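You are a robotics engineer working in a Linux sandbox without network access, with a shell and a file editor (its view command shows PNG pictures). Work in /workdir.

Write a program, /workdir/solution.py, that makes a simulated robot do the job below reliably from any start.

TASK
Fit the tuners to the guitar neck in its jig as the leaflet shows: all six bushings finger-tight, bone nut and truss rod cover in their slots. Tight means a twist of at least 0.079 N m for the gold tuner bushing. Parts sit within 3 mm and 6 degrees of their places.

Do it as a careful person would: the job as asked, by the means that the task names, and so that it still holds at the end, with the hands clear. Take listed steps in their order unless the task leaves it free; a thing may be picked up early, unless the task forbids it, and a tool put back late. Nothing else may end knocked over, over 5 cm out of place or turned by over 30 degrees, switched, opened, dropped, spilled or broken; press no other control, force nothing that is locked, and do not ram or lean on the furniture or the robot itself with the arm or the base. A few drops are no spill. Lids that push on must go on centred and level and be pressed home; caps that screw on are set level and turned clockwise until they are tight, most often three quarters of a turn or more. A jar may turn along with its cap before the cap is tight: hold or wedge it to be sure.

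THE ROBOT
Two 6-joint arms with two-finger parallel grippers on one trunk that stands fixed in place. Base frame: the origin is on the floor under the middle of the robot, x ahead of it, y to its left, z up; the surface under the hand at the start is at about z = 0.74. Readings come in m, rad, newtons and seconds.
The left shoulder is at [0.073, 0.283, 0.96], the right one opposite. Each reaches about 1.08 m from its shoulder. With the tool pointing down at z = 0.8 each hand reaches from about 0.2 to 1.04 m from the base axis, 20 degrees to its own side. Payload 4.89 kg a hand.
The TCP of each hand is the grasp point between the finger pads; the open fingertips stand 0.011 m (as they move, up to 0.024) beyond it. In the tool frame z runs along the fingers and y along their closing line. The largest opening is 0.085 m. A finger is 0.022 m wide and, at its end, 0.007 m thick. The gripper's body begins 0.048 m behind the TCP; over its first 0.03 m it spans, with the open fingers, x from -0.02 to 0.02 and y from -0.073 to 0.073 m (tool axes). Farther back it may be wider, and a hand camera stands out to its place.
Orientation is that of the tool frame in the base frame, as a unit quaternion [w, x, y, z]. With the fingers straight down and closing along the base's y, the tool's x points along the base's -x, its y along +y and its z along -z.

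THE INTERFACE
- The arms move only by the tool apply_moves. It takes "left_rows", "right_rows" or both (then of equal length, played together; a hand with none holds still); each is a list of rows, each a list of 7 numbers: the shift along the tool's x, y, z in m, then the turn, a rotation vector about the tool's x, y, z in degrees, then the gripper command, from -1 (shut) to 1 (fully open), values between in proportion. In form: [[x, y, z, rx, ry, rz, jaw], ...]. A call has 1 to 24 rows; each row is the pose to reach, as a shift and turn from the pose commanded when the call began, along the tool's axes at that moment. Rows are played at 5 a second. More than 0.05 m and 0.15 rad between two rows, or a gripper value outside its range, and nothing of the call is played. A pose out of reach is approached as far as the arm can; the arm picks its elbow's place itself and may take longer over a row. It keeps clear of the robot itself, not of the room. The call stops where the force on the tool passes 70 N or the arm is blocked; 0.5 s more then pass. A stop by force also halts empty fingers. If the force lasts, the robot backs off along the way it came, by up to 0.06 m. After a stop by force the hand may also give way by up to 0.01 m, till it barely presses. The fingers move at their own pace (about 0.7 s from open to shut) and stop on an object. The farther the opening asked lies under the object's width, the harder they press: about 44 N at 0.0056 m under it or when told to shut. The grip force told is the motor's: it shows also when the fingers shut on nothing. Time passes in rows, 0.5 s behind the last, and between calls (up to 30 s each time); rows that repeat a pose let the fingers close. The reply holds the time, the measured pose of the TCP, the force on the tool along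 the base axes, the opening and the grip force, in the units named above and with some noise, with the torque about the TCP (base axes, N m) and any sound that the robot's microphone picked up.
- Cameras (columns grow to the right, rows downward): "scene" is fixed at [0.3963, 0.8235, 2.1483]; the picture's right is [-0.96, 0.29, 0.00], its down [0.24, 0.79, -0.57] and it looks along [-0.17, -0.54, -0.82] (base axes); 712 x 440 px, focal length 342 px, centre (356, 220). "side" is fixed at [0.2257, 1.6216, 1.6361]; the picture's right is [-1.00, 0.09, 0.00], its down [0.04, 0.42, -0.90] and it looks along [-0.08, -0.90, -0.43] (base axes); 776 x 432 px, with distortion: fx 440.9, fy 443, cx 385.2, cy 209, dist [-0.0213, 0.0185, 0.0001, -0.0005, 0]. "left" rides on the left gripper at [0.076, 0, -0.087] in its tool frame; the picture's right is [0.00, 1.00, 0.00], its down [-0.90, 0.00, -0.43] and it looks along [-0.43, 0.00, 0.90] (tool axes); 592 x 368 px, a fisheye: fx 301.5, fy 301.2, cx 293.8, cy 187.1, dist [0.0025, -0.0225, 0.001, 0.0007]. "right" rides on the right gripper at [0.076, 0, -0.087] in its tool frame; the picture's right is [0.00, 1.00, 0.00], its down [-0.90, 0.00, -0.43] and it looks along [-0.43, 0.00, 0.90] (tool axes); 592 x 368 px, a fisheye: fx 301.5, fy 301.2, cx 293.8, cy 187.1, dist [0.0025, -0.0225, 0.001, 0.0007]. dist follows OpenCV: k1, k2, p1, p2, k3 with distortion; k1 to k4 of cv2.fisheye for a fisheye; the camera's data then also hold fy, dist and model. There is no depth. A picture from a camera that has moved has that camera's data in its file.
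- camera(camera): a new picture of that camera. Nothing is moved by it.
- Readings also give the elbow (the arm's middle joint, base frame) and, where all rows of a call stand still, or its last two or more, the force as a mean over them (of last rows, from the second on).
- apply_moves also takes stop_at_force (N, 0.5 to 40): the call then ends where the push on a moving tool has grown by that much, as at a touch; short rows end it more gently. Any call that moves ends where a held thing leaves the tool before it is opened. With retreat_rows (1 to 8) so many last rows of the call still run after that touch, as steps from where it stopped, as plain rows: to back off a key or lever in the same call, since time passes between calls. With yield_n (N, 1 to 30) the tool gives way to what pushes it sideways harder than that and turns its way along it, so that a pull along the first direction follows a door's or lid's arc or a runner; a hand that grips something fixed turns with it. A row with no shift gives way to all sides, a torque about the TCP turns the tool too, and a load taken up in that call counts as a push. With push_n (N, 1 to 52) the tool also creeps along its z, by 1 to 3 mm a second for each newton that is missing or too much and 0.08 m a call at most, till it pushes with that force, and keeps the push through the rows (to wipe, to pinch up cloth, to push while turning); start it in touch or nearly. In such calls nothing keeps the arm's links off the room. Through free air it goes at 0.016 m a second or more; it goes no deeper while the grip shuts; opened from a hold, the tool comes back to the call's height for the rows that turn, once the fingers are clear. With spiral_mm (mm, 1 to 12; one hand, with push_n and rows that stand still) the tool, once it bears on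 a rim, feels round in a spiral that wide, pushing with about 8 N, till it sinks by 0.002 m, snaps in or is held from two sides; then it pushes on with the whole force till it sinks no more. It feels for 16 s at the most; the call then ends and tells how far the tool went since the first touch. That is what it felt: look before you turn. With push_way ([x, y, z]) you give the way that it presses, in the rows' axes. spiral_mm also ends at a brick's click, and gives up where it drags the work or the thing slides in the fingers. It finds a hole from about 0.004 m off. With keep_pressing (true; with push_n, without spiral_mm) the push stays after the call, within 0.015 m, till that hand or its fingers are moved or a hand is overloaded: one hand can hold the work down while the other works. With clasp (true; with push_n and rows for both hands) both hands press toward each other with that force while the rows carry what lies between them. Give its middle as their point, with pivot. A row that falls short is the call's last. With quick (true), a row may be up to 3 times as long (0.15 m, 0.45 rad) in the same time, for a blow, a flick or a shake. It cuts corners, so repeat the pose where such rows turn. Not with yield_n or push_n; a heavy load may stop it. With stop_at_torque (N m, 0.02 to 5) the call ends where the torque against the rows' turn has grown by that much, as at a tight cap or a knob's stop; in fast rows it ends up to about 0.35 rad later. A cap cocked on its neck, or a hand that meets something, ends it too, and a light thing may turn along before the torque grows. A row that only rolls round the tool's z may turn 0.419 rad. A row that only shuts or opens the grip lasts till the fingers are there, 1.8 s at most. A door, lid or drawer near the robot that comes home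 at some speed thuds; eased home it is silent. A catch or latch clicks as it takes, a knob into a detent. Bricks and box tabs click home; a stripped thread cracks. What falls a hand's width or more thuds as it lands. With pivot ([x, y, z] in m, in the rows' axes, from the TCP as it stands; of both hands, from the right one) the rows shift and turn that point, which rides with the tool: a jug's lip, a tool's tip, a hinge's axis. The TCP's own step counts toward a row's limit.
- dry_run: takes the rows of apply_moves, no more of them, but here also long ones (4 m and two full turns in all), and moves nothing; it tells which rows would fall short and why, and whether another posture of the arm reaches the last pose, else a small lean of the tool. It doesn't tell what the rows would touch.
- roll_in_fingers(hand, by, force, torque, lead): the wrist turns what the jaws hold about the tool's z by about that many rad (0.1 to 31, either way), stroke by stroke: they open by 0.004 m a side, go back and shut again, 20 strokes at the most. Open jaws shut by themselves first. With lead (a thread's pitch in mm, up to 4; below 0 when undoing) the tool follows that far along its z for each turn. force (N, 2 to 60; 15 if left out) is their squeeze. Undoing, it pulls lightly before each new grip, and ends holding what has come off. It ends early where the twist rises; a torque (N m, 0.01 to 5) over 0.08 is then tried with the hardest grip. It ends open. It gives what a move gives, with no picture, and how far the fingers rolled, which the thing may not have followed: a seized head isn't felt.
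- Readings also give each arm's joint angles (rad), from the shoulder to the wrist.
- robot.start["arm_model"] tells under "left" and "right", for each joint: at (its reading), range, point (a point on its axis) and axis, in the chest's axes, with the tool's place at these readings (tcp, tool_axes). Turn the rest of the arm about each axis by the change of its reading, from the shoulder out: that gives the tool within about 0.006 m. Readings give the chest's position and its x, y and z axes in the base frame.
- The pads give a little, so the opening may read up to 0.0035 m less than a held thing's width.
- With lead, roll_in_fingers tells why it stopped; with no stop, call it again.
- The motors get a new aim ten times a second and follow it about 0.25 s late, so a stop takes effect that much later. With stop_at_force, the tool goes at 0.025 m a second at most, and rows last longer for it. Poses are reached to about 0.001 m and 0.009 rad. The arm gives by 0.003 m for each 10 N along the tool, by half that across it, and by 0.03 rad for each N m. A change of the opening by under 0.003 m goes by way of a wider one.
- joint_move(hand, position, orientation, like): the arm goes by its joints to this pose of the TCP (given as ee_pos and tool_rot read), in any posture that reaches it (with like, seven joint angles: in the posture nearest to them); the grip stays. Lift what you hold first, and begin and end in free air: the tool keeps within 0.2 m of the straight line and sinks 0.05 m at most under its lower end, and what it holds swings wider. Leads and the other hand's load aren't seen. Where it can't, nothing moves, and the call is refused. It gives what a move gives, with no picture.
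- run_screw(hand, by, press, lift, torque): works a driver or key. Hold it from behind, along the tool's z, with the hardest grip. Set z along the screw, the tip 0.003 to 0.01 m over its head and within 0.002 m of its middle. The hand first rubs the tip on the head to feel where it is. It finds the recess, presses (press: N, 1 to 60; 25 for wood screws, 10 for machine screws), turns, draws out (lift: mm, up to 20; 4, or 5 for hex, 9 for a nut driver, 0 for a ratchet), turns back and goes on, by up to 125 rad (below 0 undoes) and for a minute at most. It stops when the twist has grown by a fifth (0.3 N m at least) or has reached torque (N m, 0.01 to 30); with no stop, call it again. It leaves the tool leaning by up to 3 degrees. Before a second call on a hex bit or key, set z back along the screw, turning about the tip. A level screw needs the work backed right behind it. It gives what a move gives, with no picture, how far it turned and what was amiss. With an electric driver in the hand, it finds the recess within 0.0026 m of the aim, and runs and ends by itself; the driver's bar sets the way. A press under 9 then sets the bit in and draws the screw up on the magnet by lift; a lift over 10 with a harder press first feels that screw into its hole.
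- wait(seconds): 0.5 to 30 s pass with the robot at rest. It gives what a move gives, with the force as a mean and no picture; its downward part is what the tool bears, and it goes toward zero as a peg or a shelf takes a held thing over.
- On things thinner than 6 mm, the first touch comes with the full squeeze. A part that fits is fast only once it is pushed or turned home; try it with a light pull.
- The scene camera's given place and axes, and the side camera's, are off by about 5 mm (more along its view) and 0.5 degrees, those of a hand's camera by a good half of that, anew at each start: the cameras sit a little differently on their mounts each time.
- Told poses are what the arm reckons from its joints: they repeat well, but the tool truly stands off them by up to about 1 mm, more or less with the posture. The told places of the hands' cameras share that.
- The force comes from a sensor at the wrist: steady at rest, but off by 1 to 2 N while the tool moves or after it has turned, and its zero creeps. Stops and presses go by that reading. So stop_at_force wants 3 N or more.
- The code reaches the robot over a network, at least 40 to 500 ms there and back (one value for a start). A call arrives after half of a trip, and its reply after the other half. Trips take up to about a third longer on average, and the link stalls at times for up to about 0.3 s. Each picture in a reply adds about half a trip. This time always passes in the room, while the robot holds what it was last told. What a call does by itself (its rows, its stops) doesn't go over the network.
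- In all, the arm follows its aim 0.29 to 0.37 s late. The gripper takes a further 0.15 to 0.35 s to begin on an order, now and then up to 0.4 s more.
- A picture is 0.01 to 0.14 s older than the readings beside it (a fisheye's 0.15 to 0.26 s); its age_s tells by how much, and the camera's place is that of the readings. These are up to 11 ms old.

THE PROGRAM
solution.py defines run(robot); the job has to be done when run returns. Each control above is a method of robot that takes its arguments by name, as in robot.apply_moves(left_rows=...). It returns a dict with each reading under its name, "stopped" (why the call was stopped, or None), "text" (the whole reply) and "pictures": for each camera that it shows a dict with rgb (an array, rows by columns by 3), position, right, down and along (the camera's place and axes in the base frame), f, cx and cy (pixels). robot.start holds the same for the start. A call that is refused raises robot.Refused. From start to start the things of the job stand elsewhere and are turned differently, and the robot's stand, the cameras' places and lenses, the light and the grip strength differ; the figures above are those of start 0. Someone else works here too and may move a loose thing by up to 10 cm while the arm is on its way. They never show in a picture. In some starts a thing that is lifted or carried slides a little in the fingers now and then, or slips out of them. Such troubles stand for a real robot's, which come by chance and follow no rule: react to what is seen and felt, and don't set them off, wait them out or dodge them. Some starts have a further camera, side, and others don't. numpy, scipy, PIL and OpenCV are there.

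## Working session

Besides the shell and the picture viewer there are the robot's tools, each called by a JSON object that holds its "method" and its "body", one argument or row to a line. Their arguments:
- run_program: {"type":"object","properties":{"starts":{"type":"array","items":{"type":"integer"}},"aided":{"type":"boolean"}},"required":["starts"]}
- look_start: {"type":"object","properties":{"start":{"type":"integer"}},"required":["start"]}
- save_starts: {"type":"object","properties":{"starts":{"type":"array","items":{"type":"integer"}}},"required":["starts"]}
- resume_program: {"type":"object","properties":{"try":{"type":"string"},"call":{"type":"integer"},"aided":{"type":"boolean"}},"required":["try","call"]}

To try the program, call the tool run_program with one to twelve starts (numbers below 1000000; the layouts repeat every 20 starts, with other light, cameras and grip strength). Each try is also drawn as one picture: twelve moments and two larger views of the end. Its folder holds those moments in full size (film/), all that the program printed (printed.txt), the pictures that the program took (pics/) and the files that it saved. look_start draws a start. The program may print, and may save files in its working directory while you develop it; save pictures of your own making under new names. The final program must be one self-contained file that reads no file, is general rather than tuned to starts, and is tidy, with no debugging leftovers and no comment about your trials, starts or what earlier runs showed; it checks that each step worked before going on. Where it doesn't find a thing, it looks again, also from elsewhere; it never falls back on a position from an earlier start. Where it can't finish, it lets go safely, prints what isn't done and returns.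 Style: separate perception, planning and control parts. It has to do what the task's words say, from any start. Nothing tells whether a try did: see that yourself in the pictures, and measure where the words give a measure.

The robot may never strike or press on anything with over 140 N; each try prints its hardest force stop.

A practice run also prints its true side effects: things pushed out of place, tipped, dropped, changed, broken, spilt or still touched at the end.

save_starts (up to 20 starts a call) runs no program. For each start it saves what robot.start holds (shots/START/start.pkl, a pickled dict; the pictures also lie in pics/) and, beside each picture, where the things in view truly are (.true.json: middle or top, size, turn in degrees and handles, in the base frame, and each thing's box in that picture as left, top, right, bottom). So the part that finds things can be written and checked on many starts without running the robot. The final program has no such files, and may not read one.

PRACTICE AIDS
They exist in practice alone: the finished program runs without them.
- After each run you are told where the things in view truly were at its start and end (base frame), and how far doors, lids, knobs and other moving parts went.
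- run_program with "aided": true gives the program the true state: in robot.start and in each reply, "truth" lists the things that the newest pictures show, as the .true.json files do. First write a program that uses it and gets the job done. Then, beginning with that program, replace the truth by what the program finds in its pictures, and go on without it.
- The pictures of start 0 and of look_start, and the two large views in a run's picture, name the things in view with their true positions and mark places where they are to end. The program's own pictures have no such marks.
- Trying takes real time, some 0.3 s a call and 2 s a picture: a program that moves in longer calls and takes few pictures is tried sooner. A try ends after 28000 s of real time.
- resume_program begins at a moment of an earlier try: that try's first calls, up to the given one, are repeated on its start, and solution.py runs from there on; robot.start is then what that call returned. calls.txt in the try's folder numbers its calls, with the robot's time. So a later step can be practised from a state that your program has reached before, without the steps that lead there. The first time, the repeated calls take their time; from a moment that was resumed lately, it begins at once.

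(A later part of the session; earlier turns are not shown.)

```bash
cd /workdir; ls runs/020_start38; grep -v ' \. ' runs/020_start38/trace.txt | cut -c1-260 | head -120
```

```text
calls.txt
film
film.png
log.pkl
pics
printed.txt
solution.py
states.pkl
trace.txt
    0.0 #0     CHECKPOINT 0 {'tuner': 0, 'bushing': 0, 'nut': 0, 'cover': 0}
    0.0 #0     > survey 
    0.0 #0       > overlook 
    0.0 #0         > park right
    4.1 #3       > sweep left
   10.1 #9       < sweep  = [V, V, V] cpu 0.0
   10.1 #9       > sweep right
   10.1 #9         > park left
   20.4 #16      < sweep  = [V, V, V] cpu 0.1
   20.4 #16      > find_neck [V, V, V, V, V, V]
   20.4 #16      < find_neck  = P([ 0.4885 -0.0073  0.778 ] yaw 90.0 tilt 0.0) cpu 0.3
   32.3 #26      < fit_headstock [V, V, V, V, V], P([ 0.4885 -0.0073  0.778 ] yaw 90.0 tilt 0.0) = P([ 0.4899 -0.0055  0.7777] yaw 90.1 tilt 0.0) cpu 0.3
   32.3 #26      > park right
   49.7 #37      < fit_headstock [V, V, V, V, V], P([ 0.4899 -0.0055  0.7777] yaw 90.1 tilt 0.0) = P([ 0.4909 -0.0056  0.7782] yaw 90.3 tilt 0.0) cpu 0.4
   49.7 #37    jig P([ 0.65   -0.0048  0.7735] yaw 89.9 tilt 0.0) tray P([0.6007 0.1883 0.75  ] yaw 0.2 tilt 0.0) neck P([ 0.4909 -0.0056  0.7782] yaw 90.3 tilt 0.0) leaflet 14
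   49.7 #37       Lead(None [0.4946 0.2147 0.752 ] s0.35 g0)
   49.7 #37       Lead(None [0.6834 0.2584 0.752 ] s0.30 g0)
   49.7 #37       Lead(None [0.5209 0.1984 0.752 ] s0.29 g0)
   49.7 #37       Lead(None [0.4721 0.1209 0.752 ] s0.25 g0)
   49.7 #37       Lead(None [0.5246 0.3409 0.752 ] s0.24 g1)
   49.7 #37       Lead(None [0.7671 0.2972 0.752 ] s0.23 g0)
   49.7 #37       Lead(None [0.5784 0.2984 0.752 ] s0.22 g0)
   49.7 #37       Lead(None [0.5571 0.0897 0.752 ] s0.21 g1)
   49.7 #37       Lead(None [0.7709 0.0934 0.752 ] s0.21 g0)
   49.7 #37       Lead(None [0.7984 0.2384 0.752 ] s0.21 g0)
   49.7 #37       Lead(None [0.6496 0.3009 0.752 ] s0.21 g1)
   49.7 #37       Lead(None [0.7121 0.2522 0.752 ] s0.20 g0)
   49.7 #37       Lead(None [0.8171 0.1459 0.752 ] s0.19 g1)
   49.7 #37       Lead(None [0.5184 0.1059 0.752 ] s0.16 g1)
   49.7 #37       Lead(None [0.4209 0.0059 0.752 ] s0.14 g1)
   49.7 #37       Lead(None [0.4646 0.2397 0.752 ] s0.14 g0)
   49.7 #37       Lead(None [0.7909 0.2959 0.752 ] s0.13 g0)
   49.7 #37       Lead(None [ 0.5984 -0.2953  0.752 ] s0.13 g0)
   49.7 #37       Lead(None [ 0.6084 -0.2916  0.752 ] s0.13 g0)
   49.7 #37       Lead(None [ 0.6184 -0.1478  0.752 ] s0.12 g0)
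   49.7 #37       Lead(None [0.5446 0.2984 0.752 ] s0.12 g0)
   49.7 #37       Lead(None [0.7359 0.1009 0.752 ] s0.11 g0)
   49.7 #37       Lead(None [0.4646 0.2072 0.752 ] s0.11 g0)
   49.7 #37       Lead(None [ 0.3221 -0.0453  0.752 ] s0.11 g0)
   49.7 #37    CHECKPOINT 37 {'tuner': 0, 'bushing': 0, 'nut': 0, 'cover': 0}
   49.7 #37    > fit tuner
   49.7 #37      > find tuner
   58.5 #43        > study [V, V, V], [0.4946 0.2147 0.752 ]
   58.5 #43          < locate [V, V, V], tuner, [0.4946 0.2134 0.756 ], _ = [443.3749, P([0.5188 0.1998 0.7502] yaw -121.0 tilt 0.0)] cpu 0.6
   58.5 #43          < locate [V, V, V], cover, [0.4946 0.2134 0.756 ], _ = [-53.7691, P([0.5039 0.2115 0.7625] yaw -25.7 tilt 168.1)] cpu 0.2
   58.5 #43          < locate [V, V, V], nut, [0.4946 0.2134 0.756 ], _ = [-42.2221, P([0.5072 0.2056 0.7524] yaw -119.0 tilt 109.0)] cpu 0.2
   58.5 #43          < plausible [V, V, V], tuner, P([0.5188 0.1998 0.7502] yaw -121.0 tilt 0.0) = True cpu 0.0
   58.5 #43          < locate [V, V, V], tuner, [0.4646 0.2397 0.756 ], _ = [-88.5998, P([0.4644 0.2524 0.7597] yaw -88.6 tilt 89.4)] cpu 0.5
   58.5 #43          < locate [V, V, V], cover, [0.4646 0.2397 0.756 ], _ = [-63.6263, P([0.4539 0.2286 0.7584] yaw -96.8 tilt 38.8)] cpu 0.2
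   58.5 #43          < locate [V, V, V], nut, [0.4646 0.2397 0.756 ], _ = [338.0739, P([0.4647 0.2236 0.7539] yaw 0.3 tilt 0.0)] cpu 0.2
   58.5 #43          < plausible [V, V, V], nut, P([0.4647 0.2236 0.7539] yaw 0.3 tilt 0.0) = True cpu 0.0
   58.5 #43          < locate [V, V, V], tuner, [0.4734 0.1597 0.756 ], _ = [-20.3360, P([0.4357 0.1639 0.7624] yaw 164.1 tilt 100.1)] cpu 0.7
   58.5 #43          < locate [V, V, V], cover, [0.4734 0.1597 0.756 ], _ = [50.5500, P([0.4598 0.1511 0.7659] yaw 80.4 tilt 169.3)] cpu 0.2
   58.5 #43          < locate [V, V, V], nut, [0.4734 0.1597 0.756 ], _ = [119.5678, P([0.4465 0.1521 0.753 ] yaw 179.6 tilt 90.0)] cpu 0.2
   58.5 #43          < plausible [V, V, V], nut, P([0.4465 0.1521 0.753 ] yaw 179.6 tilt 90.0) = True cpu 0.0
   58.5 #43           Lead(tuner P([0.5188 0.1998 0.7502] yaw -121.0 tilt 0.0) s0.43 g0)
   58.5 #43           Lead(nut P([0.4647 0.2236 0.7539] yaw 0.3 tilt 0.0) s0.17 g0)
   58.5 #43      < find  = Lead(tuner P([0.5188 0.1998 0.7502] yaw -121.0 tilt 0.0) s0.43 g0) cpu 3.1
   58.5 #43        middle [0.5074 0.2066 0.7702] TRUTH ['tuner [0.507 0.206 0.77 ] yaw -121.0 tilt 0']
   58.5 #43      < plan_handling _, [left, right], Lead(tuner P([0.5188 0.1998 0.7502] yaw -121.0 tilt 0.0) s0.43 g0), [] = [Grasp(left tuner held [-0.0002 -0.     45.3907] z[ 0. -0. -1.] w6.0 o18.0 c-0.17), None] cpu 0.1
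   58.5 #43      > jig left
   69.4 #49      < jig  = P([ 0.6508 -0.0053  0.7735] yaw 90.4 tilt 0.0) cpu 0.1
   69.4 #49      > pick Grasp(left tuner held [-0.0002 -0.     45.3907] z[ 0. -0. -1.] w6.0 o18.0 c-0.17), Lead(tuner P([0.5188 0.1998 0.7502] yaw -121.0 tilt 0.0) s0.43 g0)
   81.8 #57      > insert Grasp(left tuner held [-0.0002 -0.     45.3907] z[ 0. -0. -1.] w6.0 o18.0 c-0.17)
   85.5 #58        > check_hold Grasp(left tuner held [-0.0002 -0.     45.3907] z[ 0. -0. -1.] w6.0 o18.0 c-0.17)
   85.5 #59          < fit_held V, tuner, P([-0.     -0.      0.0454] yaw -150.0 tilt 180.0) = P([-0.0009  0.0001  0.0451] yaw -155.7 tilt 177.7) cpu 0.0
   85.5 #59        > feel_in left, P([ 0.6716 -0.044   0.8146] yaw -114.0 tilt 177.7), 0.0015
   92.8 #63        < feel_in  = True cpu 0.0
   92.8 #63        > let_go left, 0.0140
   96.1 #65        > inspect left, tuner, [P([-0.038 -0.021 -0.004] yaw 0.0 tilt 0.0)]
  100.8 #69          < plausible [V, V], tuner, P([ 0.6723 -0.0432  0.7696] yaw 90.7 tilt 0.9) = True cpu 0.0
  100.8 #69        < inspect  = [P([-0.038  -0.0213 -0.0039] yaw 0.4 tilt 0.9)] cpu 0.1
  100.8 #69          off [0.0988 0.0423 0.3479] deg 1.0 tilt 0.9 seat [ 0.6854 -0.0431  0.7895] TRUTH ['tuner [ 0.684 -0.044  0.789] yaw 90.0 tilt 0']
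  100.8 #69    CHECKPOINT 69 {'tuner': 1, 'bushing': 0, 'nut': 0, 'cover': 0}
  100.8 #69    > fit tuner
  100.8 #69      > find tuner
  109.5 #75        > study [V, V, V], [0.6834 0.2584 0.752 ]
  109.5 #75          < locate [V, V, V], bushing, [0.6521 0.2997 0.756 ], _ = [470.55188, P([0.6518 0.3015 0.7399] yaw 8.8 tilt 0.0)] cpu 0.4
  109.5 #75          < plausible [V, V, V], bushing, P([0.6518 0.3015 0.7399] yaw 8.8 tilt 0.0) = True cpu 0.0
  109.5 #75          < locate [V, V, V], tuner, [0.6821 0.2584 0.756 ], _ = [442.7483, P([0.7105 0.2532 0.7502] yaw -105.0 tilt 0.0)] cpu 0.6
  109.5 #75          < locate [V, V, V], cover, [0.6821 0.2584 0.756 ], _ = [-22.3104, P([0.6927 0.2614 0.7621] yaw -179.8 tilt 167.5)] cpu 0.2
  109.5 #75          < locate [V, V, V], nut, [0.6821 0.2584 0.756 ], _ = [-18.1330, P([0.6687 0.2569 0.7514] yaw -86.6 tilt 90.3)] cpu 0.2
  109.5 #75          < plausible [V, V, V], tuner, P([0.7105 0.2532 0.7502] yaw -105.0 tilt 0.0) = True cpu 0.0
  109.5 #75           Lead(bushing P([0.6518 0.3015 0.7399] yaw 8.8 tilt 0.0) s0.12 g1)
  109.5 #75           Lead(tuner P([0.7105 0.2532 0.7502] yaw -105.0 tilt 0.0) s0.35 g0)
  109.5 #75      < find  = Lead(tuner P([0.7105 0.2532 0.7502] yaw -105.0 tilt 0.0) s0.35 g0) cpu 1.5
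  109.5 #75        middle [0.6976 0.2566 0.7702] TRUTH ['tuner [0.697 0.256 0.77 ] yaw -105.0 tilt 0']
  109.5 #75      < plan_handling _, [left, right], Lead(tuner P([0.7105 0.2532 0.7502] yaw -105.0 tilt 0.0) s0.35 g0), [] = [Grasp(left tuner held [-0.0003  0.     45.3907] z[ 0.  0. -1.] w6.0 o18.0 c-0.20), None] cpu 0.0
  109.5 #75      > jig left
  109.5 #75      < jig  = P([ 0.6508 -0.0053  0.7735] yaw 90.4 tilt 0.0) cpu 0.0
  109.5 #75      > pick Grasp(left tuner held [-0.0003  0.     45.3907] z[ 0.  0. -1.] w6.0 o18.0 c-0.20), Lead(tuner P([0.7105 0.2532 0.7502] yaw -105.0 tilt 0.0) s0.35 g0)
  122.9 #83      > insert Grasp(left tuner held [-0.0003  0.     45.3907] z[ 0.  0. -1.] w6.0 o18.0 c-0.20)
  125.9 #84        > check_hold Grasp(left tuner held [-0.0003  0.     45.3907] z[ 0.  0. -1.] w6.0 o18.0 c-0.20)
  125.9 #85          < fit_held V, tuner, P([-0.      0.      0.0454] yaw -105.0 tilt 180.0) = P([0.0004 0.0004 0.0446] yaw 176.7 tilt 178.4) cpu 0.0
  125.9 #85        > feel_in left, P([ 0.6312 -0.0427  0.8141] yaw 93.7 tilt 178.4), 0.0015
  133.4 #89        < feel_in  = True cpu 0.0
  133.4 #89        > let_go left, 0.0140
  136.9 #91        > inspect left, tuner, [P([-0.038  0.021 -0.004] yaw 180.0 tilt 0.0)]
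  142.4 #95          < plausible [V, V], tuner, P([ 0.63   -0.0433  0.7696] yaw -88.2 tilt 0.4) = True cpu 0.0
  142.4 #95        < inspect  = [P([-0.0379  0.0211 -0.0039] yaw -178.5 tilt 0.4)] cpu 0.1
  142.4 #95          off [-0.0688  0.1141  0.1067] deg 1.5 tilt 0.4 seat [ 0.6168 -0.0435  0.7895] TRUTH ['tuner [ 0.616 -0.044  0.789] yaw -88.0 tilt 0']
  142.4 #95    CHECKPOINT 95 {'tuner': 2, 'bushing': 0, 'nut': 0, 'cover': 0}
  142.4 #95    > fit tuner
  142.4 #95      > find tuner
  151.4 #101       > study [V, V, V], [0.4721 0.1209 0.752 ]
  151.4 #101         < locate [V, V, V], nut, [0.4505 0.1521 0.753 ], _ = [82.1130, P([0.4456 0.1405 0.7496] yaw -179.4 tilt 86.9)] cpu 0.2
  151.4 #101         < plausible [V, V, V], nut, P([0.4456 0.1405 0.7496] yaw -179.4 tilt 86.9) = True cpu 0.0
  151.4 #101         < locate [V, V, V], bushing, [0.5134 0.1084 0.756 ], _ = [359.4364, P([0.5188 0.1056 0.74  ] yaw 24.4 tilt 0.0)] cpu 0.4
  151.4 #101         < plausible [V, V, V], bushing, P([0.5188 0.1056 0.74  ] yaw 24.4 tilt 0.0) = True cpu 0.0
  151.4 #101         < locate [V, V, V], tuner, [0.4734 0.1197 0.756 ], _ = [-105.0198, P([0.4707 0.0625 0.7553] yaw 103.7 tilt 97.7)] cpu 0.6
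  151.4 #101         < locate [V, V, V], cover, [0.4734 0.1197 0.756 ], _ = [238.2895, P([0.469  0.1184 0.7502] yaw -139.8 tilt 0.0)] cpu 0.2
  151.4 #101         < locate [V, V, V], nut, [0.4734 0.1197 0.756 ], _ = [-38.1555, P([0.4718 0.1423 0.7586] yaw -0.2 tilt 5.0)] cpu 0.2
  151.4 #101         < plausible [V, V, V], cover, P([0.469  0.1184 0.7502] yaw -139.8 tilt 0.0) = True cpu 0.0
  151.4 #101         < locate [V, V, V], tuner, [0.4721 0.1609 0.756 ], _ = [-91.8131, P([0.4418 0.1542 0.7568] yaw -8.7 tilt 93.8)] cpu 0.6
  151.4 #101         < locate [V, V, V], cover, [0.4721 0.1609 0.756 ], _ = [-22.9165, P([0.4643 0.1497 0.7476] yaw 92.2 tilt 2.2)] cpu 0.2
  151.4 #101         < locate [V, V, V], nut, [0.4721 0.1609 0.756 ], _ = [85.2031, P([0.4456 0.1531 0.7494] yaw 0.0 tilt 85.8)] cpu 0.2
  151.4 #101         < plausible [V, V, V], nut, P([0.4456 0.1531 0.7494] yaw 0.0 tilt 85.8) = True cpu 0.0
  151.4 #101          Lead(nut P([0.4456 0.1405 0.7496] yaw 0.6 tilt 86.9) s0.12 g0)
  151.4 #101          Lead(bushing P([0.5188 0.1056 0.74  ] yaw 24.4 tilt 0.0) s0.18 g1)
  151.4 #101          Lead(cover P([0.469  0.1184 0.7502] yaw -139.8 tilt 0.0) s0.30 g0)
```

View /workdir/runs/020_start38/film.png

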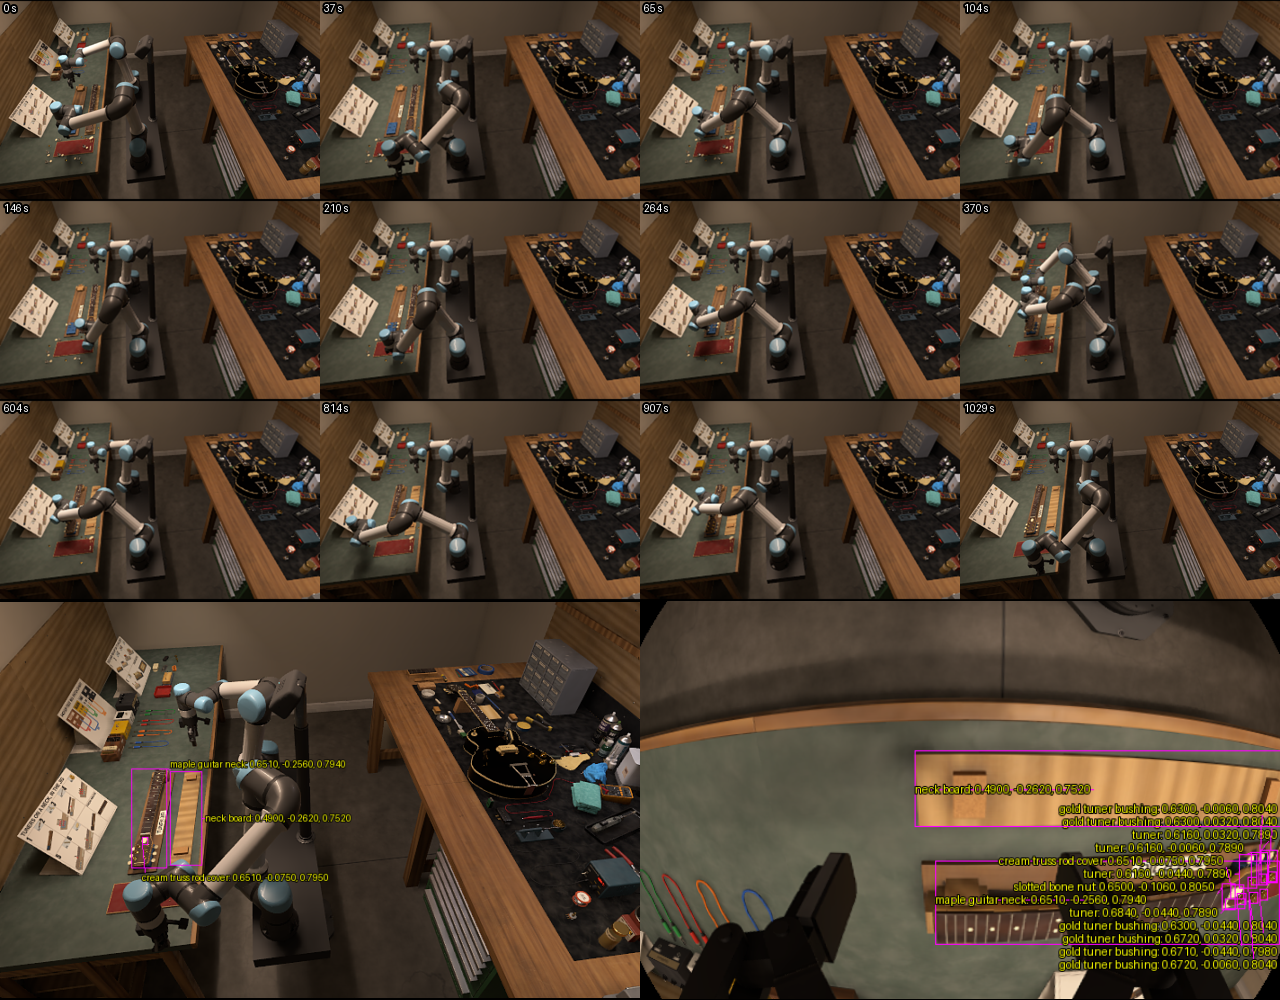

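```bash
cd /workdir; grep -v ' \. \|locate\|plausible\|< jig\|> jig\|< inspect\|> inspect\|> pick \|> insert\|> check_hold\|> let_go\|< find \|> find \|> study\|> fit ' runs/020_start38/trace.txt | cut -c1-250 | sed -n '60,260p'
```

```text
  151.4 #101          Lead(bushing P([0.5188 0.1056 0.74  ] yaw 24.4 tilt 0.0) s0.18 g1)
  151.4 #101          Lead(cover P([0.469  0.1184 0.7502] yaw -139.8 tilt 0.0) s0.30 g0)
  151.4 #101          Lead(nut P([0.4456 0.1531 0.7494] yaw 0.0 tilt 85.8) s0.11 g0)
  163.3 #107          Lead(tuner P([0.7971 0.3002 0.7411] yaw -84.7 tilt 0.5) s0.23 g0)
  163.3 #107       middle [0.7838 0.299  0.761 ] TRUTH ['tuner [0.784 0.298 0.76 ] yaw -85.0 tilt 0']
  163.3 #107     < plan_handling _, [left, right], Lead(tuner P([0.7971 0.3002 0.7411] yaw -84.7 tilt 0.5) s0.23 g0), [] = [Grasp(left tuner held [-0.245   0.     45.3897] z[ 0.01  0.   -1.  ] w6.0 o18.0 c-0.19), None] cpu 0.0
  180.1 #117         < fit_held V, tuner, P([-0.0002  0.      0.0454] yaw -75.0 tilt 179.5) = P([-0.0002  0.      0.0454] yaw -75.0 tilt 179.5) cpu 0.0
  180.1 #117       > feel_in left, P([ 0.6299 -0.0055  0.8149] yaw -14.6 tilt 179.5), 0.0015
  187.4 #121       < feel_in  = True cpu 0.0
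  195.8 #127         off [0.4719 0.3618 0.3817] deg 0.5 tilt 0.5 seat [ 0.6165 -0.0055  0.7895] TRUTH ['tuner [ 0.616 -0.005  0.789] yaw -90.0 tilt 0']
  195.8 #127   CHECKPOINT 127 {'tuner': 3, 'bushing': 0, 'nut': 0, 'cover': 0}
  204.6 #133          Lead(tuner P([0.5499 0.3026 0.7404] yaw 81.8 tilt 1.1) s0.23 g0)
  204.6 #133       middle [0.5627 0.3006 0.7607] TRUTH ['tuner [0.562 0.3   0.76 ] yaw 82.0 tilt 0']
  204.6 #133     < plan_handling _, [left, right], Lead(tuner P([0.5499 0.3026 0.7404] yaw 81.8 tilt 1.1) s0.23 g0), [] = [Grasp(left tuner held [-0.5877  0.     45.3849] z[ 0.02 -0.   -1.  ] w6.0 o18.0 c-0.19), None] cpu 0.0
  220.6 #143         < fit_held V, tuner, P([-0.0006  0.      0.0454] yaw 61.5 tilt 178.9) = P([-0.0006  0.0002  0.0463] yaw 39.8 tilt 178.9) cpu 0.0
  220.6 #143       > feel_in left, P([ 0.672  -0.0051  0.8158] yaw 50.7 tilt 178.9), 0.0015
  228.1 #147       < feel_in  = True cpu 0.0
  236.9 #153         off [-0.5848  0.5123  0.2732] deg 0.9 tilt 0.9 seat [ 0.6851 -0.0051  0.7895] TRUTH ['tuner [ 0.684 -0.006  0.789] yaw 90.0 tilt 0']
  236.9 #153   CHECKPOINT 153 {'tuner': 4, 'bushing': 0, 'nut': 0, 'cover': 0}
  245.9 #159          Lead(tuner P([0.743  0.0966 0.7404] yaw 81.3 tilt 1.1) s0.21 g0)
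  245.9 #159       middle [0.7558 0.0948 0.7606] TRUTH ['tuner [0.755 0.094 0.76 ] yaw 81.0 tilt 0']
  245.9 #159     < plan_handling _, [left, right], Lead(tuner P([0.743  0.0966 0.7404] yaw 81.3 tilt 1.1) s0.21 g0), [] = [Grasp(left tuner held [-0.5699  0.     45.3853] z[ 0.02  0.   -1.  ] w6.0 o18.0 c-0.17), None] cpu 0.1
  261.7 #169         < fit_held V, tuner, P([-0.0006  0.      0.0454] yaw 109.7 tilt 178.9) = P([-0.0006  0.      0.0454] yaw 109.7 tilt 178.9) cpu 0.1
  261.7 #169       > feel_in left, P([0.6718 0.0327 0.8149] yaw -19.3 tilt 178.9), 0.0015
  269.1 #173       < feel_in  = True cpu 0.0
  277.3 #179         off [-0.4623 -0.3835  0.2535] deg 1.4 tilt 1.1 seat [0.6849 0.0329 0.7895] TRUTH ['tuner [0.684 0.032 0.789] yaw 91.0 tilt 0']
  277.3 #179   CHECKPOINT 179 {'tuner': 5, 'bushing': 0, 'nut': 0, 'cover': 0}
  286.2 #185          Lead(tuner P([0.8128 0.2133 0.7402] yaw -153.8 tilt 0.0) s0.21 g0)
  286.2 #185       middle [0.8069 0.2253 0.7602] TRUTH ['tuner [0.806 0.224 0.76 ] yaw -154.0 tilt 0']
  286.2 #185     < plan_handling _, [left, right], Lead(tuner P([0.8128 0.2133 0.7402] yaw -153.8 tilt 0.0) s0.21 g0), [] = [Grasp(left tuner held [-0.0002  0.     45.3907] z[ 0.  0. -1.] w6.0 o18.0 c-0.20), None] cpu 0.1
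  303.3 #195         < fit_held V, tuner, P([-0.      0.      0.0454] yaw -150.0 tilt 180.0) = P([0.0002 0.0005 0.0442] yaw 124.5 tilt 178.5) cpu 0.1
  303.3 #195       > feel_in left, P([0.6299 0.0337 0.8137] yaw 145.9 tilt 178.5), 0.0015
  310.8 #199       < feel_in  = True cpu 0.0
  320.2 #205         off [-0.5073 -0.4607 -0.0386] deg 1.6 tilt 0.4 seat [0.6163 0.0325 0.7895] TRUTH ['tuner [0.616 0.032 0.789] yaw -88.0 tilt 0']
  320.2 #205   > check tuner
  328.0 #211       off [0.2114 0.0647 0.2053] deg 1.3 tilt 1.3 seat [ 0.6854 -0.0431  0.7895] TRUTH ['tuner [ 0.684 -0.044  0.789] yaw 90.0 tilt 0']
  328.0 #211       off [0.1375 0.0918 0.2173] deg 1.4 tilt 0.5 seat [ 0.6168 -0.0435  0.7895] TRUTH ['tuner [ 0.616 -0.044  0.789] yaw -88.0 tilt 0']
  328.0 #211       off [-0.4296  0.5527  0.0872] deg 1.0 tilt 1.0 seat [ 0.6851 -0.0051  0.7895] TRUTH ['tuner [ 0.684 -0.006  0.789] yaw 90.0 tilt 0']
  328.0 #211       off [0.447  0.3693 0.2318] deg 0.9 tilt 0.8 seat [ 0.6165 -0.0055  0.7895] TRUTH ['tuner [ 0.616 -0.005  0.789] yaw -90.0 tilt 0']
  328.0 #211       off [-0.0639 -0.0669 -0.0264] deg 0.8 tilt 0.7 seat [0.6849 0.0329 0.7895] TRUTH ['tuner [0.684 0.032 0.789] yaw 91.0 tilt 0']
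  328.0 #211       off [-0.511  -0.2612  0.1049] deg 2.0 tilt 0.6 seat [0.6163 0.0325 0.7895] TRUTH ['tuner [0.616 0.032 0.789] yaw -88.0 tilt 0']
  328.0 #211   CHECKPOINT 211 {'tuner': 6, 'bushing': 0, 'nut': 0, 'cover': 0}
  328.0 #211   > fit_neck 
  328.0 #211     > pick_neck right
  328.0 #211       > park left
  339.2 #216       < fit_headstock [V, V], P([ 0.4909 -0.0056  0.7782] yaw 90.3 tilt 0.0) = P([ 0.4899 -0.0056  0.7778] yaw 90.2 tilt 0.0) cpu 0.3
  350.9 #220     < pick_neck  = Grasp(right neck held [-270.    0.    6.] z[ 0.  0. -1.] w50.0 o80.0 c0.00) cpu 0.4
  354.8 #221     > guide_neck Grasp(right neck held [-270.    0.    6.] z[ 0.  0. -1.] w50.0 o80.0 c0.00), P([ 0.6508 -0.0053  0.8305] yaw 90.4 tilt 0.0)
  354.8 #221       > watch_neck Grasp(right neck held [-270.    0.    6.] z[ 0.  0. -1.] w50.0 o80.0 c0.00)
  361.1 #225         < fit_headstock [V, V], P([ 0.6518 -0.0058  0.8286] yaw 90.3 tilt 0.3), [9, 9, 9, 2, 3, 3] = P([ 0.6535 -0.0053  0.8282] yaw 90.3 tilt 0.7) cpu 0.2
  361.1 #225       < watch_neck  = P([ 0.6535 -0.0053  0.8282] yaw 89.9 tilt 0.4) cpu 0.3
  365.0 #228     < guide_neck  = 0.0035 cpu 0.3
  365.0 #228     > guide_neck Grasp(right neck held [-270.5379   -1.7722    6.322 ] z[-0.  0. -1.] w50.0 o80.0 c0.00), P([ 0.6508 -0.0053  0.8305] yaw 90.4 tilt 0.0)
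  365.0 #228       > watch_neck Grasp(right neck held [-270.5379   -1.7722    6.322 ] z[-0.  0. -1.] w50.0 o80.0 c0.00)
  369.9 #232         < fit_headstock [V, V], P([ 0.6503 -0.0059  0.8316] yaw 90.4 tilt 0.2), [9, 9, 9, 2, 3, 3] = P([ 0.6504 -0.0057  0.8313] yaw 90.8 tilt 0.3) cpu 0.2
  369.9 #232       < watch_neck  = P([ 0.6504 -0.0057  0.8313] yaw 90.4 tilt 0.1) cpu 0.2
  373.6 #235     < guide_neck  = 0.0010 cpu 0.2
  373.6 #235     > guide_neck Grasp(right neck held [-270.7492   -1.9079    6.6409] z[-0. -0. -1.] w50.0 o80.0 c0.00), P([ 0.6508 -0.0053  0.8305] yaw 90.4 tilt 0.0)
  373.6 #235       > watch_neck Grasp(right neck held [-270.7492   -1.9079    6.6409] z[-0. -0. -1.] w50.0 o80.0 c0.00)
  378.5 #239         < fit_headstock [V, V], P([ 0.6501 -0.0059  0.8318] yaw 90.4 tilt 0.6), [9, 9, 9, 2, 3, 3] = P([ 0.6505 -0.0059  0.8317] yaw 90.8 tilt 0.2) cpu 0.2
  378.5 #239       < watch_neck  = P([ 0.6505 -0.0059  0.8317] yaw 90.3 tilt 0.6) cpu 0.3
  382.3 #242     < guide_neck  = 0.0014 cpu 0.3
  387.5 #243     > watch_neck Grasp(right neck held [-270.7548   -2.2639    6.6804] z[-0.  0. -1.] w50.0 o80.0 c0.00)
  392.4 #247       < fit_headstock [V, V], P([ 0.6519 -0.0053  0.799 ] yaw 90.0 tilt 0.2), [9, 9, 9, 2, 3, 3] = P([ 0.6517 -0.0058  0.7974] yaw 90.6 tilt 0.8) cpu 0.2
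  392.4 #247     < watch_neck  = P([ 0.6517 -0.0058  0.7974] yaw 90.0 tilt 0.6) cpu 0.2
  396.2 #249       > park left
  408.2 #256       < fit_headstock [V, V, V], P([ 0.6508 -0.0053  0.7955] yaw 90.4 tilt 0.0), [4, 4, 4, 0, 0, 2] = P([ 0.6509 -0.0059  0.7959] yaw 90.0 tilt 0.0) cpu 0.3
  408.2 #256       > park right
  421.6 #263       < fit_headstock [V, V, V], P([ 0.6508 -0.0053  0.7955] yaw 90.4 tilt 0.0), [4, 4, 4, 0, 0, 2] = P([ 0.6518 -0.006   0.7955] yaw 90.2 tilt 0.0) cpu 0.2
  421.6 #263   CHECKPOINT 263 {'tuner': 6, 'bushing': 0, 'nut': 0, 'cover': 0}
  429.2 #269          Lead(bushing P([0.652  0.3015 0.74  ] yaw 9.2 tilt 0.0) s0.12 g1)
  429.2 #269          Lead(nut P([0.6852 0.2624 0.7584] yaw 91.3 tilt 160.9) s0.11 g0)
  429.2 #269       middle [0.652  0.3015 0.7455] TRUTH ['gold tuner bushing [0.651 0.301 0.745] yaw 130.0 tilt 0']
  429.2 #269     < plan_handling _, [left, right], Lead(bushing P([0.652  0.3015 0.74  ] yaw 9.2 tilt 0.0) s0.12 g1), [] = [Grasp(left bushing held [-0.      0.     29.8664] z[ 0.  0. -1.] w11.8 o23.8 c-0.20), None] cpu 0.1
  445.6 #279         < fit_held V, bushing, P([-0.      0.      0.0299] yaw 0.0 tilt 180.0) = P([-0.      0.      0.0299] yaw 0.0 tilt 180.0) cpu 0.1
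  445.6 #279       > feel_in left, P([ 0.6729 -0.0439  0.8284] yaw -58.5 tilt 180.0), 0.0040
  452.9 #283       < feel_in  = True cpu 0.0
  460.9 #289         off [-0.1578  0.3455  0.0813] deg 1.2 tilt 1.0 seat [ 0.6729 -0.0439  0.804 ] TRUTH ['gold tuner bushing [ 0.672 -0.044  0.804] yaw 90.0 tilt 0']
  460.9 #289   CHECKPOINT 289 {'tuner': 6, 'bushing': 1, 'nut': 0, 'cover': 0}
  460.9 #289   > tighten 0
  466.5 #293       off [0.1193 0.2437 0.5587] deg 5.0 tilt 2.2 seat [ 0.6729 -0.0439  0.804 ] TRUTH ['gold tuner bushing [ 0.672 -0.044  0.804] yaw 90.0 tilt 0']
  466.5 #293     > reach_for_hexagon left, P([ 0.6729 -0.0438  0.7985] yaw 94.7 tilt 0.0)
  611.0 #309       off [0.5117 0.7933 1.5536] deg 27.0 tilt 2.6 seat [ 0.6729 -0.0439  0.798 ] TRUTH ['gold tuner bushing [ 0.671 -0.044  0.799] yaw 57.0 tilt 0']
  611.0 #309     > reach_for_hexagon left, P([ 0.6723 -0.0436  0.794 ] yaw 117.1 tilt 0.0)
  679.8 #325       off [0.4628 0.7573 0.464 ] deg 24.7 tilt 2.6 seat [ 0.6729 -0.0439  0.798 ] TRUTH ['gold tuner bushing [ 0.671 -0.044  0.798] yaw 53.0 tilt 0']
  679.8 #325   CHECKPOINT 325 {'tuner': 6, 'bushing': 1, 'nut': 0, 'cover': 0}
  688.9 #331          Lead(bushing P([0.5189 0.1054 0.74  ] yaw 23.7 tilt 0.0) s0.18 g1)
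  688.9 #331          Lead(cover P([0.4689 0.1182 0.7502] yaw 40.1 tilt 0.0) s0.30 g0)
  688.9 #331          Lead(bushing P([0.5592 0.0887 0.74  ] yaw 39.6 tilt 0.0) s0.23 g1)
  688.9 #331       middle [0.5189 0.1054 0.7455] TRUTH ['gold tuner bushing [0.518 0.105 0.745] yaw -96.0 tilt 0']
  688.9 #331     < plan_handling _, [left, right], Lead(bushing P([0.5189 0.1054 0.74  ] yaw 23.7 tilt 0.0) s0.18 g1), [] = [Grasp(left bushing held [-6.      0.     29.8664] z[-0. -0. -1.] w11.8 o19.8 c1.48), None] cpu 0.1
  706.8 #341         < fit_held V, bushing, P([-0.006   0.      0.0299] yaw -60.0 tilt 180.0) = P([-0.0058  0.      0.0295] yaw -95.0 tilt 177.8) cpu 0.1
  706.8 #341       > feel_in left, P([ 0.6247 -0.0409  0.831 ] yaw 5.2 tilt 177.8), 0.0040
  714.4 #345       < feel_in  = True cpu 0.0
  722.5 #351         off [0.3316 0.6103 0.6652] deg 1.5 tilt 1.4 seat [ 0.6309 -0.044   0.804 ] TRUTH ['gold tuner bushing [ 0.629 -0.044  0.804] yaw 150.0 tilt 0']
  722.5 #351   CHECKPOINT 351 {'tuner': 6, 'bushing': 2, 'nut': 0, 'cover': 0}
  722.5 #351   CHECKPOINT 351 {'tuner': 6, 'bushing': 2, 'nut': 0, 'cover': 0}
  731.6 #357          Lead(bushing P([0.5587 0.0886 0.74  ] yaw 37.4 tilt 0.0) s0.23 g1)
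  731.6 #357       middle [0.5587 0.0886 0.7455] TRUTH ['gold tuner bushing [0.558 0.088 0.745] yaw -23.0 tilt 0']
  731.6 #357     < plan_handling _, [left, right], Lead(bushing P([0.5587 0.0886 0.74  ] yaw 37.4 tilt 0.0) s0.23 g1), [] = [Grasp(left bushing held [-0.      0.     29.8664] z[ 0.  0. -1.] w11.8 o23.8 c-0.16), None] cpu 0.1
  747.2 #367         < fit_held V, bushing, P([-0.      0.      0.0299] yaw 0.0 tilt 180.0) = P([-0.      0.      0.0299] yaw 0.0 tilt 180.0) cpu 0.0
  747.2 #367       > feel_in left, P([ 0.6728 -0.0059  0.8284] yaw -57.0 tilt 180.0), 0.0040
  754.4 #371       < feel_in  = True cpu 0.0
  762.6 #377         off [0.1905 0.4017 0.3208] deg 2.1 tilt 1.1 seat [ 0.6728 -0.0059  0.804 ] TRUTH ['gold tuner bushing [ 0.672 -0.006  0.804] yaw -91.0 tilt 0']
  762.6 #377   CHECKPOINT 377 {'tuner': 6, 'bushing': 3, 'nut': 0, 'cover': 0}
  762.6 #377   CHECKPOINT 377 {'tuner': 6, 'bushing': 3, 'nut': 0, 'cover': 0}
  771.0 #383          Lead(bushing P([0.5258 0.3404 0.7399] yaw 41.1 tilt 0.0) s0.23 g1)
  771.0 #383       middle [0.5258 0.3404 0.7454] TRUTH ['gold tuner bushing [0.525 0.34  0.745] yaw -19.0 tilt 0']
  771.0 #383     < plan_handling _, [left, right], Lead(bushing P([0.5258 0.3404 0.7399] yaw 41.1 tilt 0.0) s0.23 g1), [] = [Grasp(left bushing held [-0.      0.     29.8664] z[ 0. -0. -1.] w11.8 o23.8 c-0.19), None] cpu 0.1
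  787.2 #393         < fit_held V, bushing, P([-0.      0.      0.0299] yaw 60.0 tilt 180.0) = P([0.0002 0.     0.0307] yaw 9.4 tilt 178.3) cpu 0.0
  787.2 #393       > feel_in left, P([ 0.63   -0.0061  0.8312] yaw 20.8 tilt 178.3), 0.0040
  794.8 #397       < feel_in  = True cpu 0.0
  803.2 #403         off [0.0667 0.1382 0.3524] deg 2.1 tilt 1.8 seat [ 0.6308 -0.006   0.804 ] TRUTH ['gold tuner bushing [ 0.63  -0.006  0.804] yaw -30.0 tilt 0']
  803.2 #403   CHECKPOINT 403 {'tuner': 6, 'bushing': 4, 'nut': 0, 'cover': 0}
  803.2 #403   CHECKPOINT 403 {'tuner': 6, 'bushing': 4, 'nut': 0, 'cover': 0}
  811.2 #409          Lead(bushing P([0.8178 0.1457 0.7399] yaw 50.4 tilt 0.0) s0.25 g1)
  811.2 #409       middle [0.8178 0.1457 0.7454] TRUTH ['gold tuner bushing [0.817 0.145 0.745] yaw 50.0 tilt 0']
  811.2 #409     < plan_handling _, [left, right], Lead(bushing P([0.8178 0.1457 0.7399] yaw 50.4 tilt 0.0) s0.25 g1), [] = [Grasp(left bushing held [-0.     -0.     29.8664] z[ 0.  0. -1.] w11.8 o23.8 c-0.20), None] cpu 0.1
  826.4 #419         < fit_held V, bushing, P([-0.     -0.      0.0299] yaw 60.0 tilt 180.0) = P([0.     0.     0.0298] yaw 25.1 tilt 177.8) cpu 0.0
  826.4 #419       > feel_in left, P([0.6715 0.032  0.8282] yaw 20.1 tilt 177.8), 0.0040
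  833.6 #423       < feel_in  = True cpu 0.0
  842.0 #429         off [ 0.279  -0.0457 -0.0533] deg 3.1 tilt 3.0 seat [0.6727 0.0321 0.804 ] TRUTH ['gold tuner bushing [0.672 0.032 0.804] yaw 45.0 tilt 0']
  842.0 #429   CHECKPOINT 429 {'tuner': 6, 'bushing': 5, 'nut': 0, 'cover': 0}
  842.0 #429   CHECKPOINT 429 {'tuner': 6, 'bushing': 5, 'nut': 0, 'cover': 0}
  850.6 #435          Lead(bushing P([0.4199 0.0034 0.74  ] yaw 59.5 tilt 0.0) s0.19 g1)
  850.6 #435       middle [0.4199 0.0034 0.7455] TRUTH ['gold tuner bushing [0.419 0.003 0.745] yaw -2.0 tilt 0']
  850.6 #435     < plan_handling _, [left, right], Lead(bushing P([0.4199 0.0034 0.74  ] yaw 59.5 tilt 0.0) s0.19 g1), [] = [Grasp(left bushing held [-0.      0.     29.8664] z[ 0. -0. -1.] w11.8 o23.8 c-0.20), None] cpu 0.1
  865.7 #445         < fit_held V, bushing, P([-0.      0.      0.0299] yaw 60.0 tilt 180.0) = P([0.0001 0.     0.0298] yaw 3.6 tilt 178.0) cpu 0.0
  865.7 #445       > feel_in left, P([0.6296 0.032  0.8282] yaw 26.6 tilt 178.0), 0.0040
  873.3 #449       < feel_in  = True cpu 0.0
  881.6 #455         off [0.1868 0.2332 0.3376] deg 3.2 tilt 0.2 seat [0.6307 0.032  0.804 ] TRUTH ['gold tuner bushing [0.63  0.032 0.804] yaw -32.0 tilt 0']
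  881.6 #455   CHECKPOINT 455 {'tuner': 6, 'bushing': 6, 'nut': 0, 'cover': 0}
  881.6 #455   CHECKPOINT 455 {'tuner': 6, 'bushing': 6, 'nut': 0, 'cover': 0}
  889.1 #461          Lead(nut P([0.4643 0.2233 0.7541] yaw 0.4 tilt 0.0) s0.17 g0)
  889.1 #461       middle [0.4643 0.2233 0.7581] TRUTH ['slotted bone nut [0.464 0.223 0.758] yaw 0.0 tilt 0']
  889.1 #461     < plan_handling _, [left, right], Lead(nut P([0.4643 0.2233 0.7541] yaw 0.4 tilt 0.0) s0.17 g0), [] = [Grasp(left nut held [-0.      0.     28.8907] z[ 0.  0. -1.] w6.0 o18.0 c0.00), None] cpu 0.1
  905.1 #471         < fit_held V, nut, P([-0.      0.      0.0289] yaw -90.0 tilt 180.0) = P([0.     0.     0.0279] yaw -20.4 tilt 179.0) cpu 0.0
  905.1 #471       > feel_in left, P([ 0.6526 -0.1073  0.8306] yaw -69.4 tilt 179.0), 0.0015
  923.8 #476       < feel_in  = True cpu 0.1
  928.0 #478       > press left, [ 0.6521 -0.107   0.8075]
  940.5 #486         off [1.4811 1.3413 0.4536] deg 3.3 tilt 3.3 seat [ 0.6521 -0.107   0.8035] TRUTH ['slotted bone nut [ 0.65  -0.106  0.805] yaw -90.0 tilt 0']
  940.5 #486   CHECKPOINT 486 {'tuner': 6, 'bushing': 6, 'nut': 1, 'cover': 0}
  948.0 #492          Lead(cover P([0.4691 0.1184 0.7502] yaw 40.7 tilt 0.0) s0.30 g0)
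  948.0 #492       middle [0.4691 0.1184 0.7552] TRUTH ['cream truss rod cover [0.468 0.118 0.755] yaw -141.0 tilt 0']
  948.0 #492     < plan_handling _, [left, right], Lead(cover P([0.4691 0.1184 0.7502] yaw 40.7 tilt 0.0) s0.30 g0), [] = [Grasp(left cover held [-0.      0.     27.3052] z[ 0. -0. -1.] w38.0 o50.0 c1.37), P([0.6407 0.1634 0.7773] yaw 177.0 tilt 180.
  962.8 #500     > set_down Grasp(left cover held [-0.      0.     27.3052] z[ 0. -0. -1.] w38.0 o50.0 c1.37), P([0.6407 0.1634 0.7773] yaw 177.0 tilt 180.0)
  972.7 #504   CHECKPOINT 504 {'tuner': 6, 'bushing': 6, 'nut': 1, 'cover': 0}
  981.7 #510          Lead(cover P([0.6414 0.1634 0.7502] yaw 87.1 tilt 0.0) s0.37 g0)
  981.7 #510       middle [0.6414 0.1634 0.7552] TRUTH ['cream truss rod cover [0.641 0.163 0.755] yaw -93.0 tilt 0']
  981.7 #510     < plan_handling _, [left, right], Lead(cover P([0.6414 0.1634 0.7502] yaw 87.1 tilt 0.0) s0.37 g0), [] = [Grasp(left cover held [ 0.      0.     28.8041] z[-0. -0. -1.] w24.0 o36.0 c-0.01), None] cpu 0.1
  999.9 #521         < fit_held V, cover, P([0.     0.     0.0288] yaw 0.0 tilt 180.0) = P([-0.0005  0.      0.0292] yaw 8.2 tilt 175.0) cpu 0.0
  999.9 #521       > feel_in left, P([ 0.6518 -0.077   0.8203] yaw -98.0 tilt 175.0), 0.0015
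 1007.3 #525       < feel_in  = True cpu 0.0
 1010.6 #527       > press left, [ 0.652  -0.075   0.7995]
 1022.9 #535         off [0.4009 0.7113 1.846 ] deg 1.4 tilt 1.4 seat [ 0.652  -0.075   0.7945] TRUTH ['cream truss rod cover [ 0.651 -0.075  0.795] yaw 91.0 tilt 0']
 1022.9 #535   CHECKPOINT 535 {'tuner': 6, 'bushing': 6, 'nut': 1, 'cover': 1}
 1022.9 #535   > park left
 1027.7 #536   > park right
```

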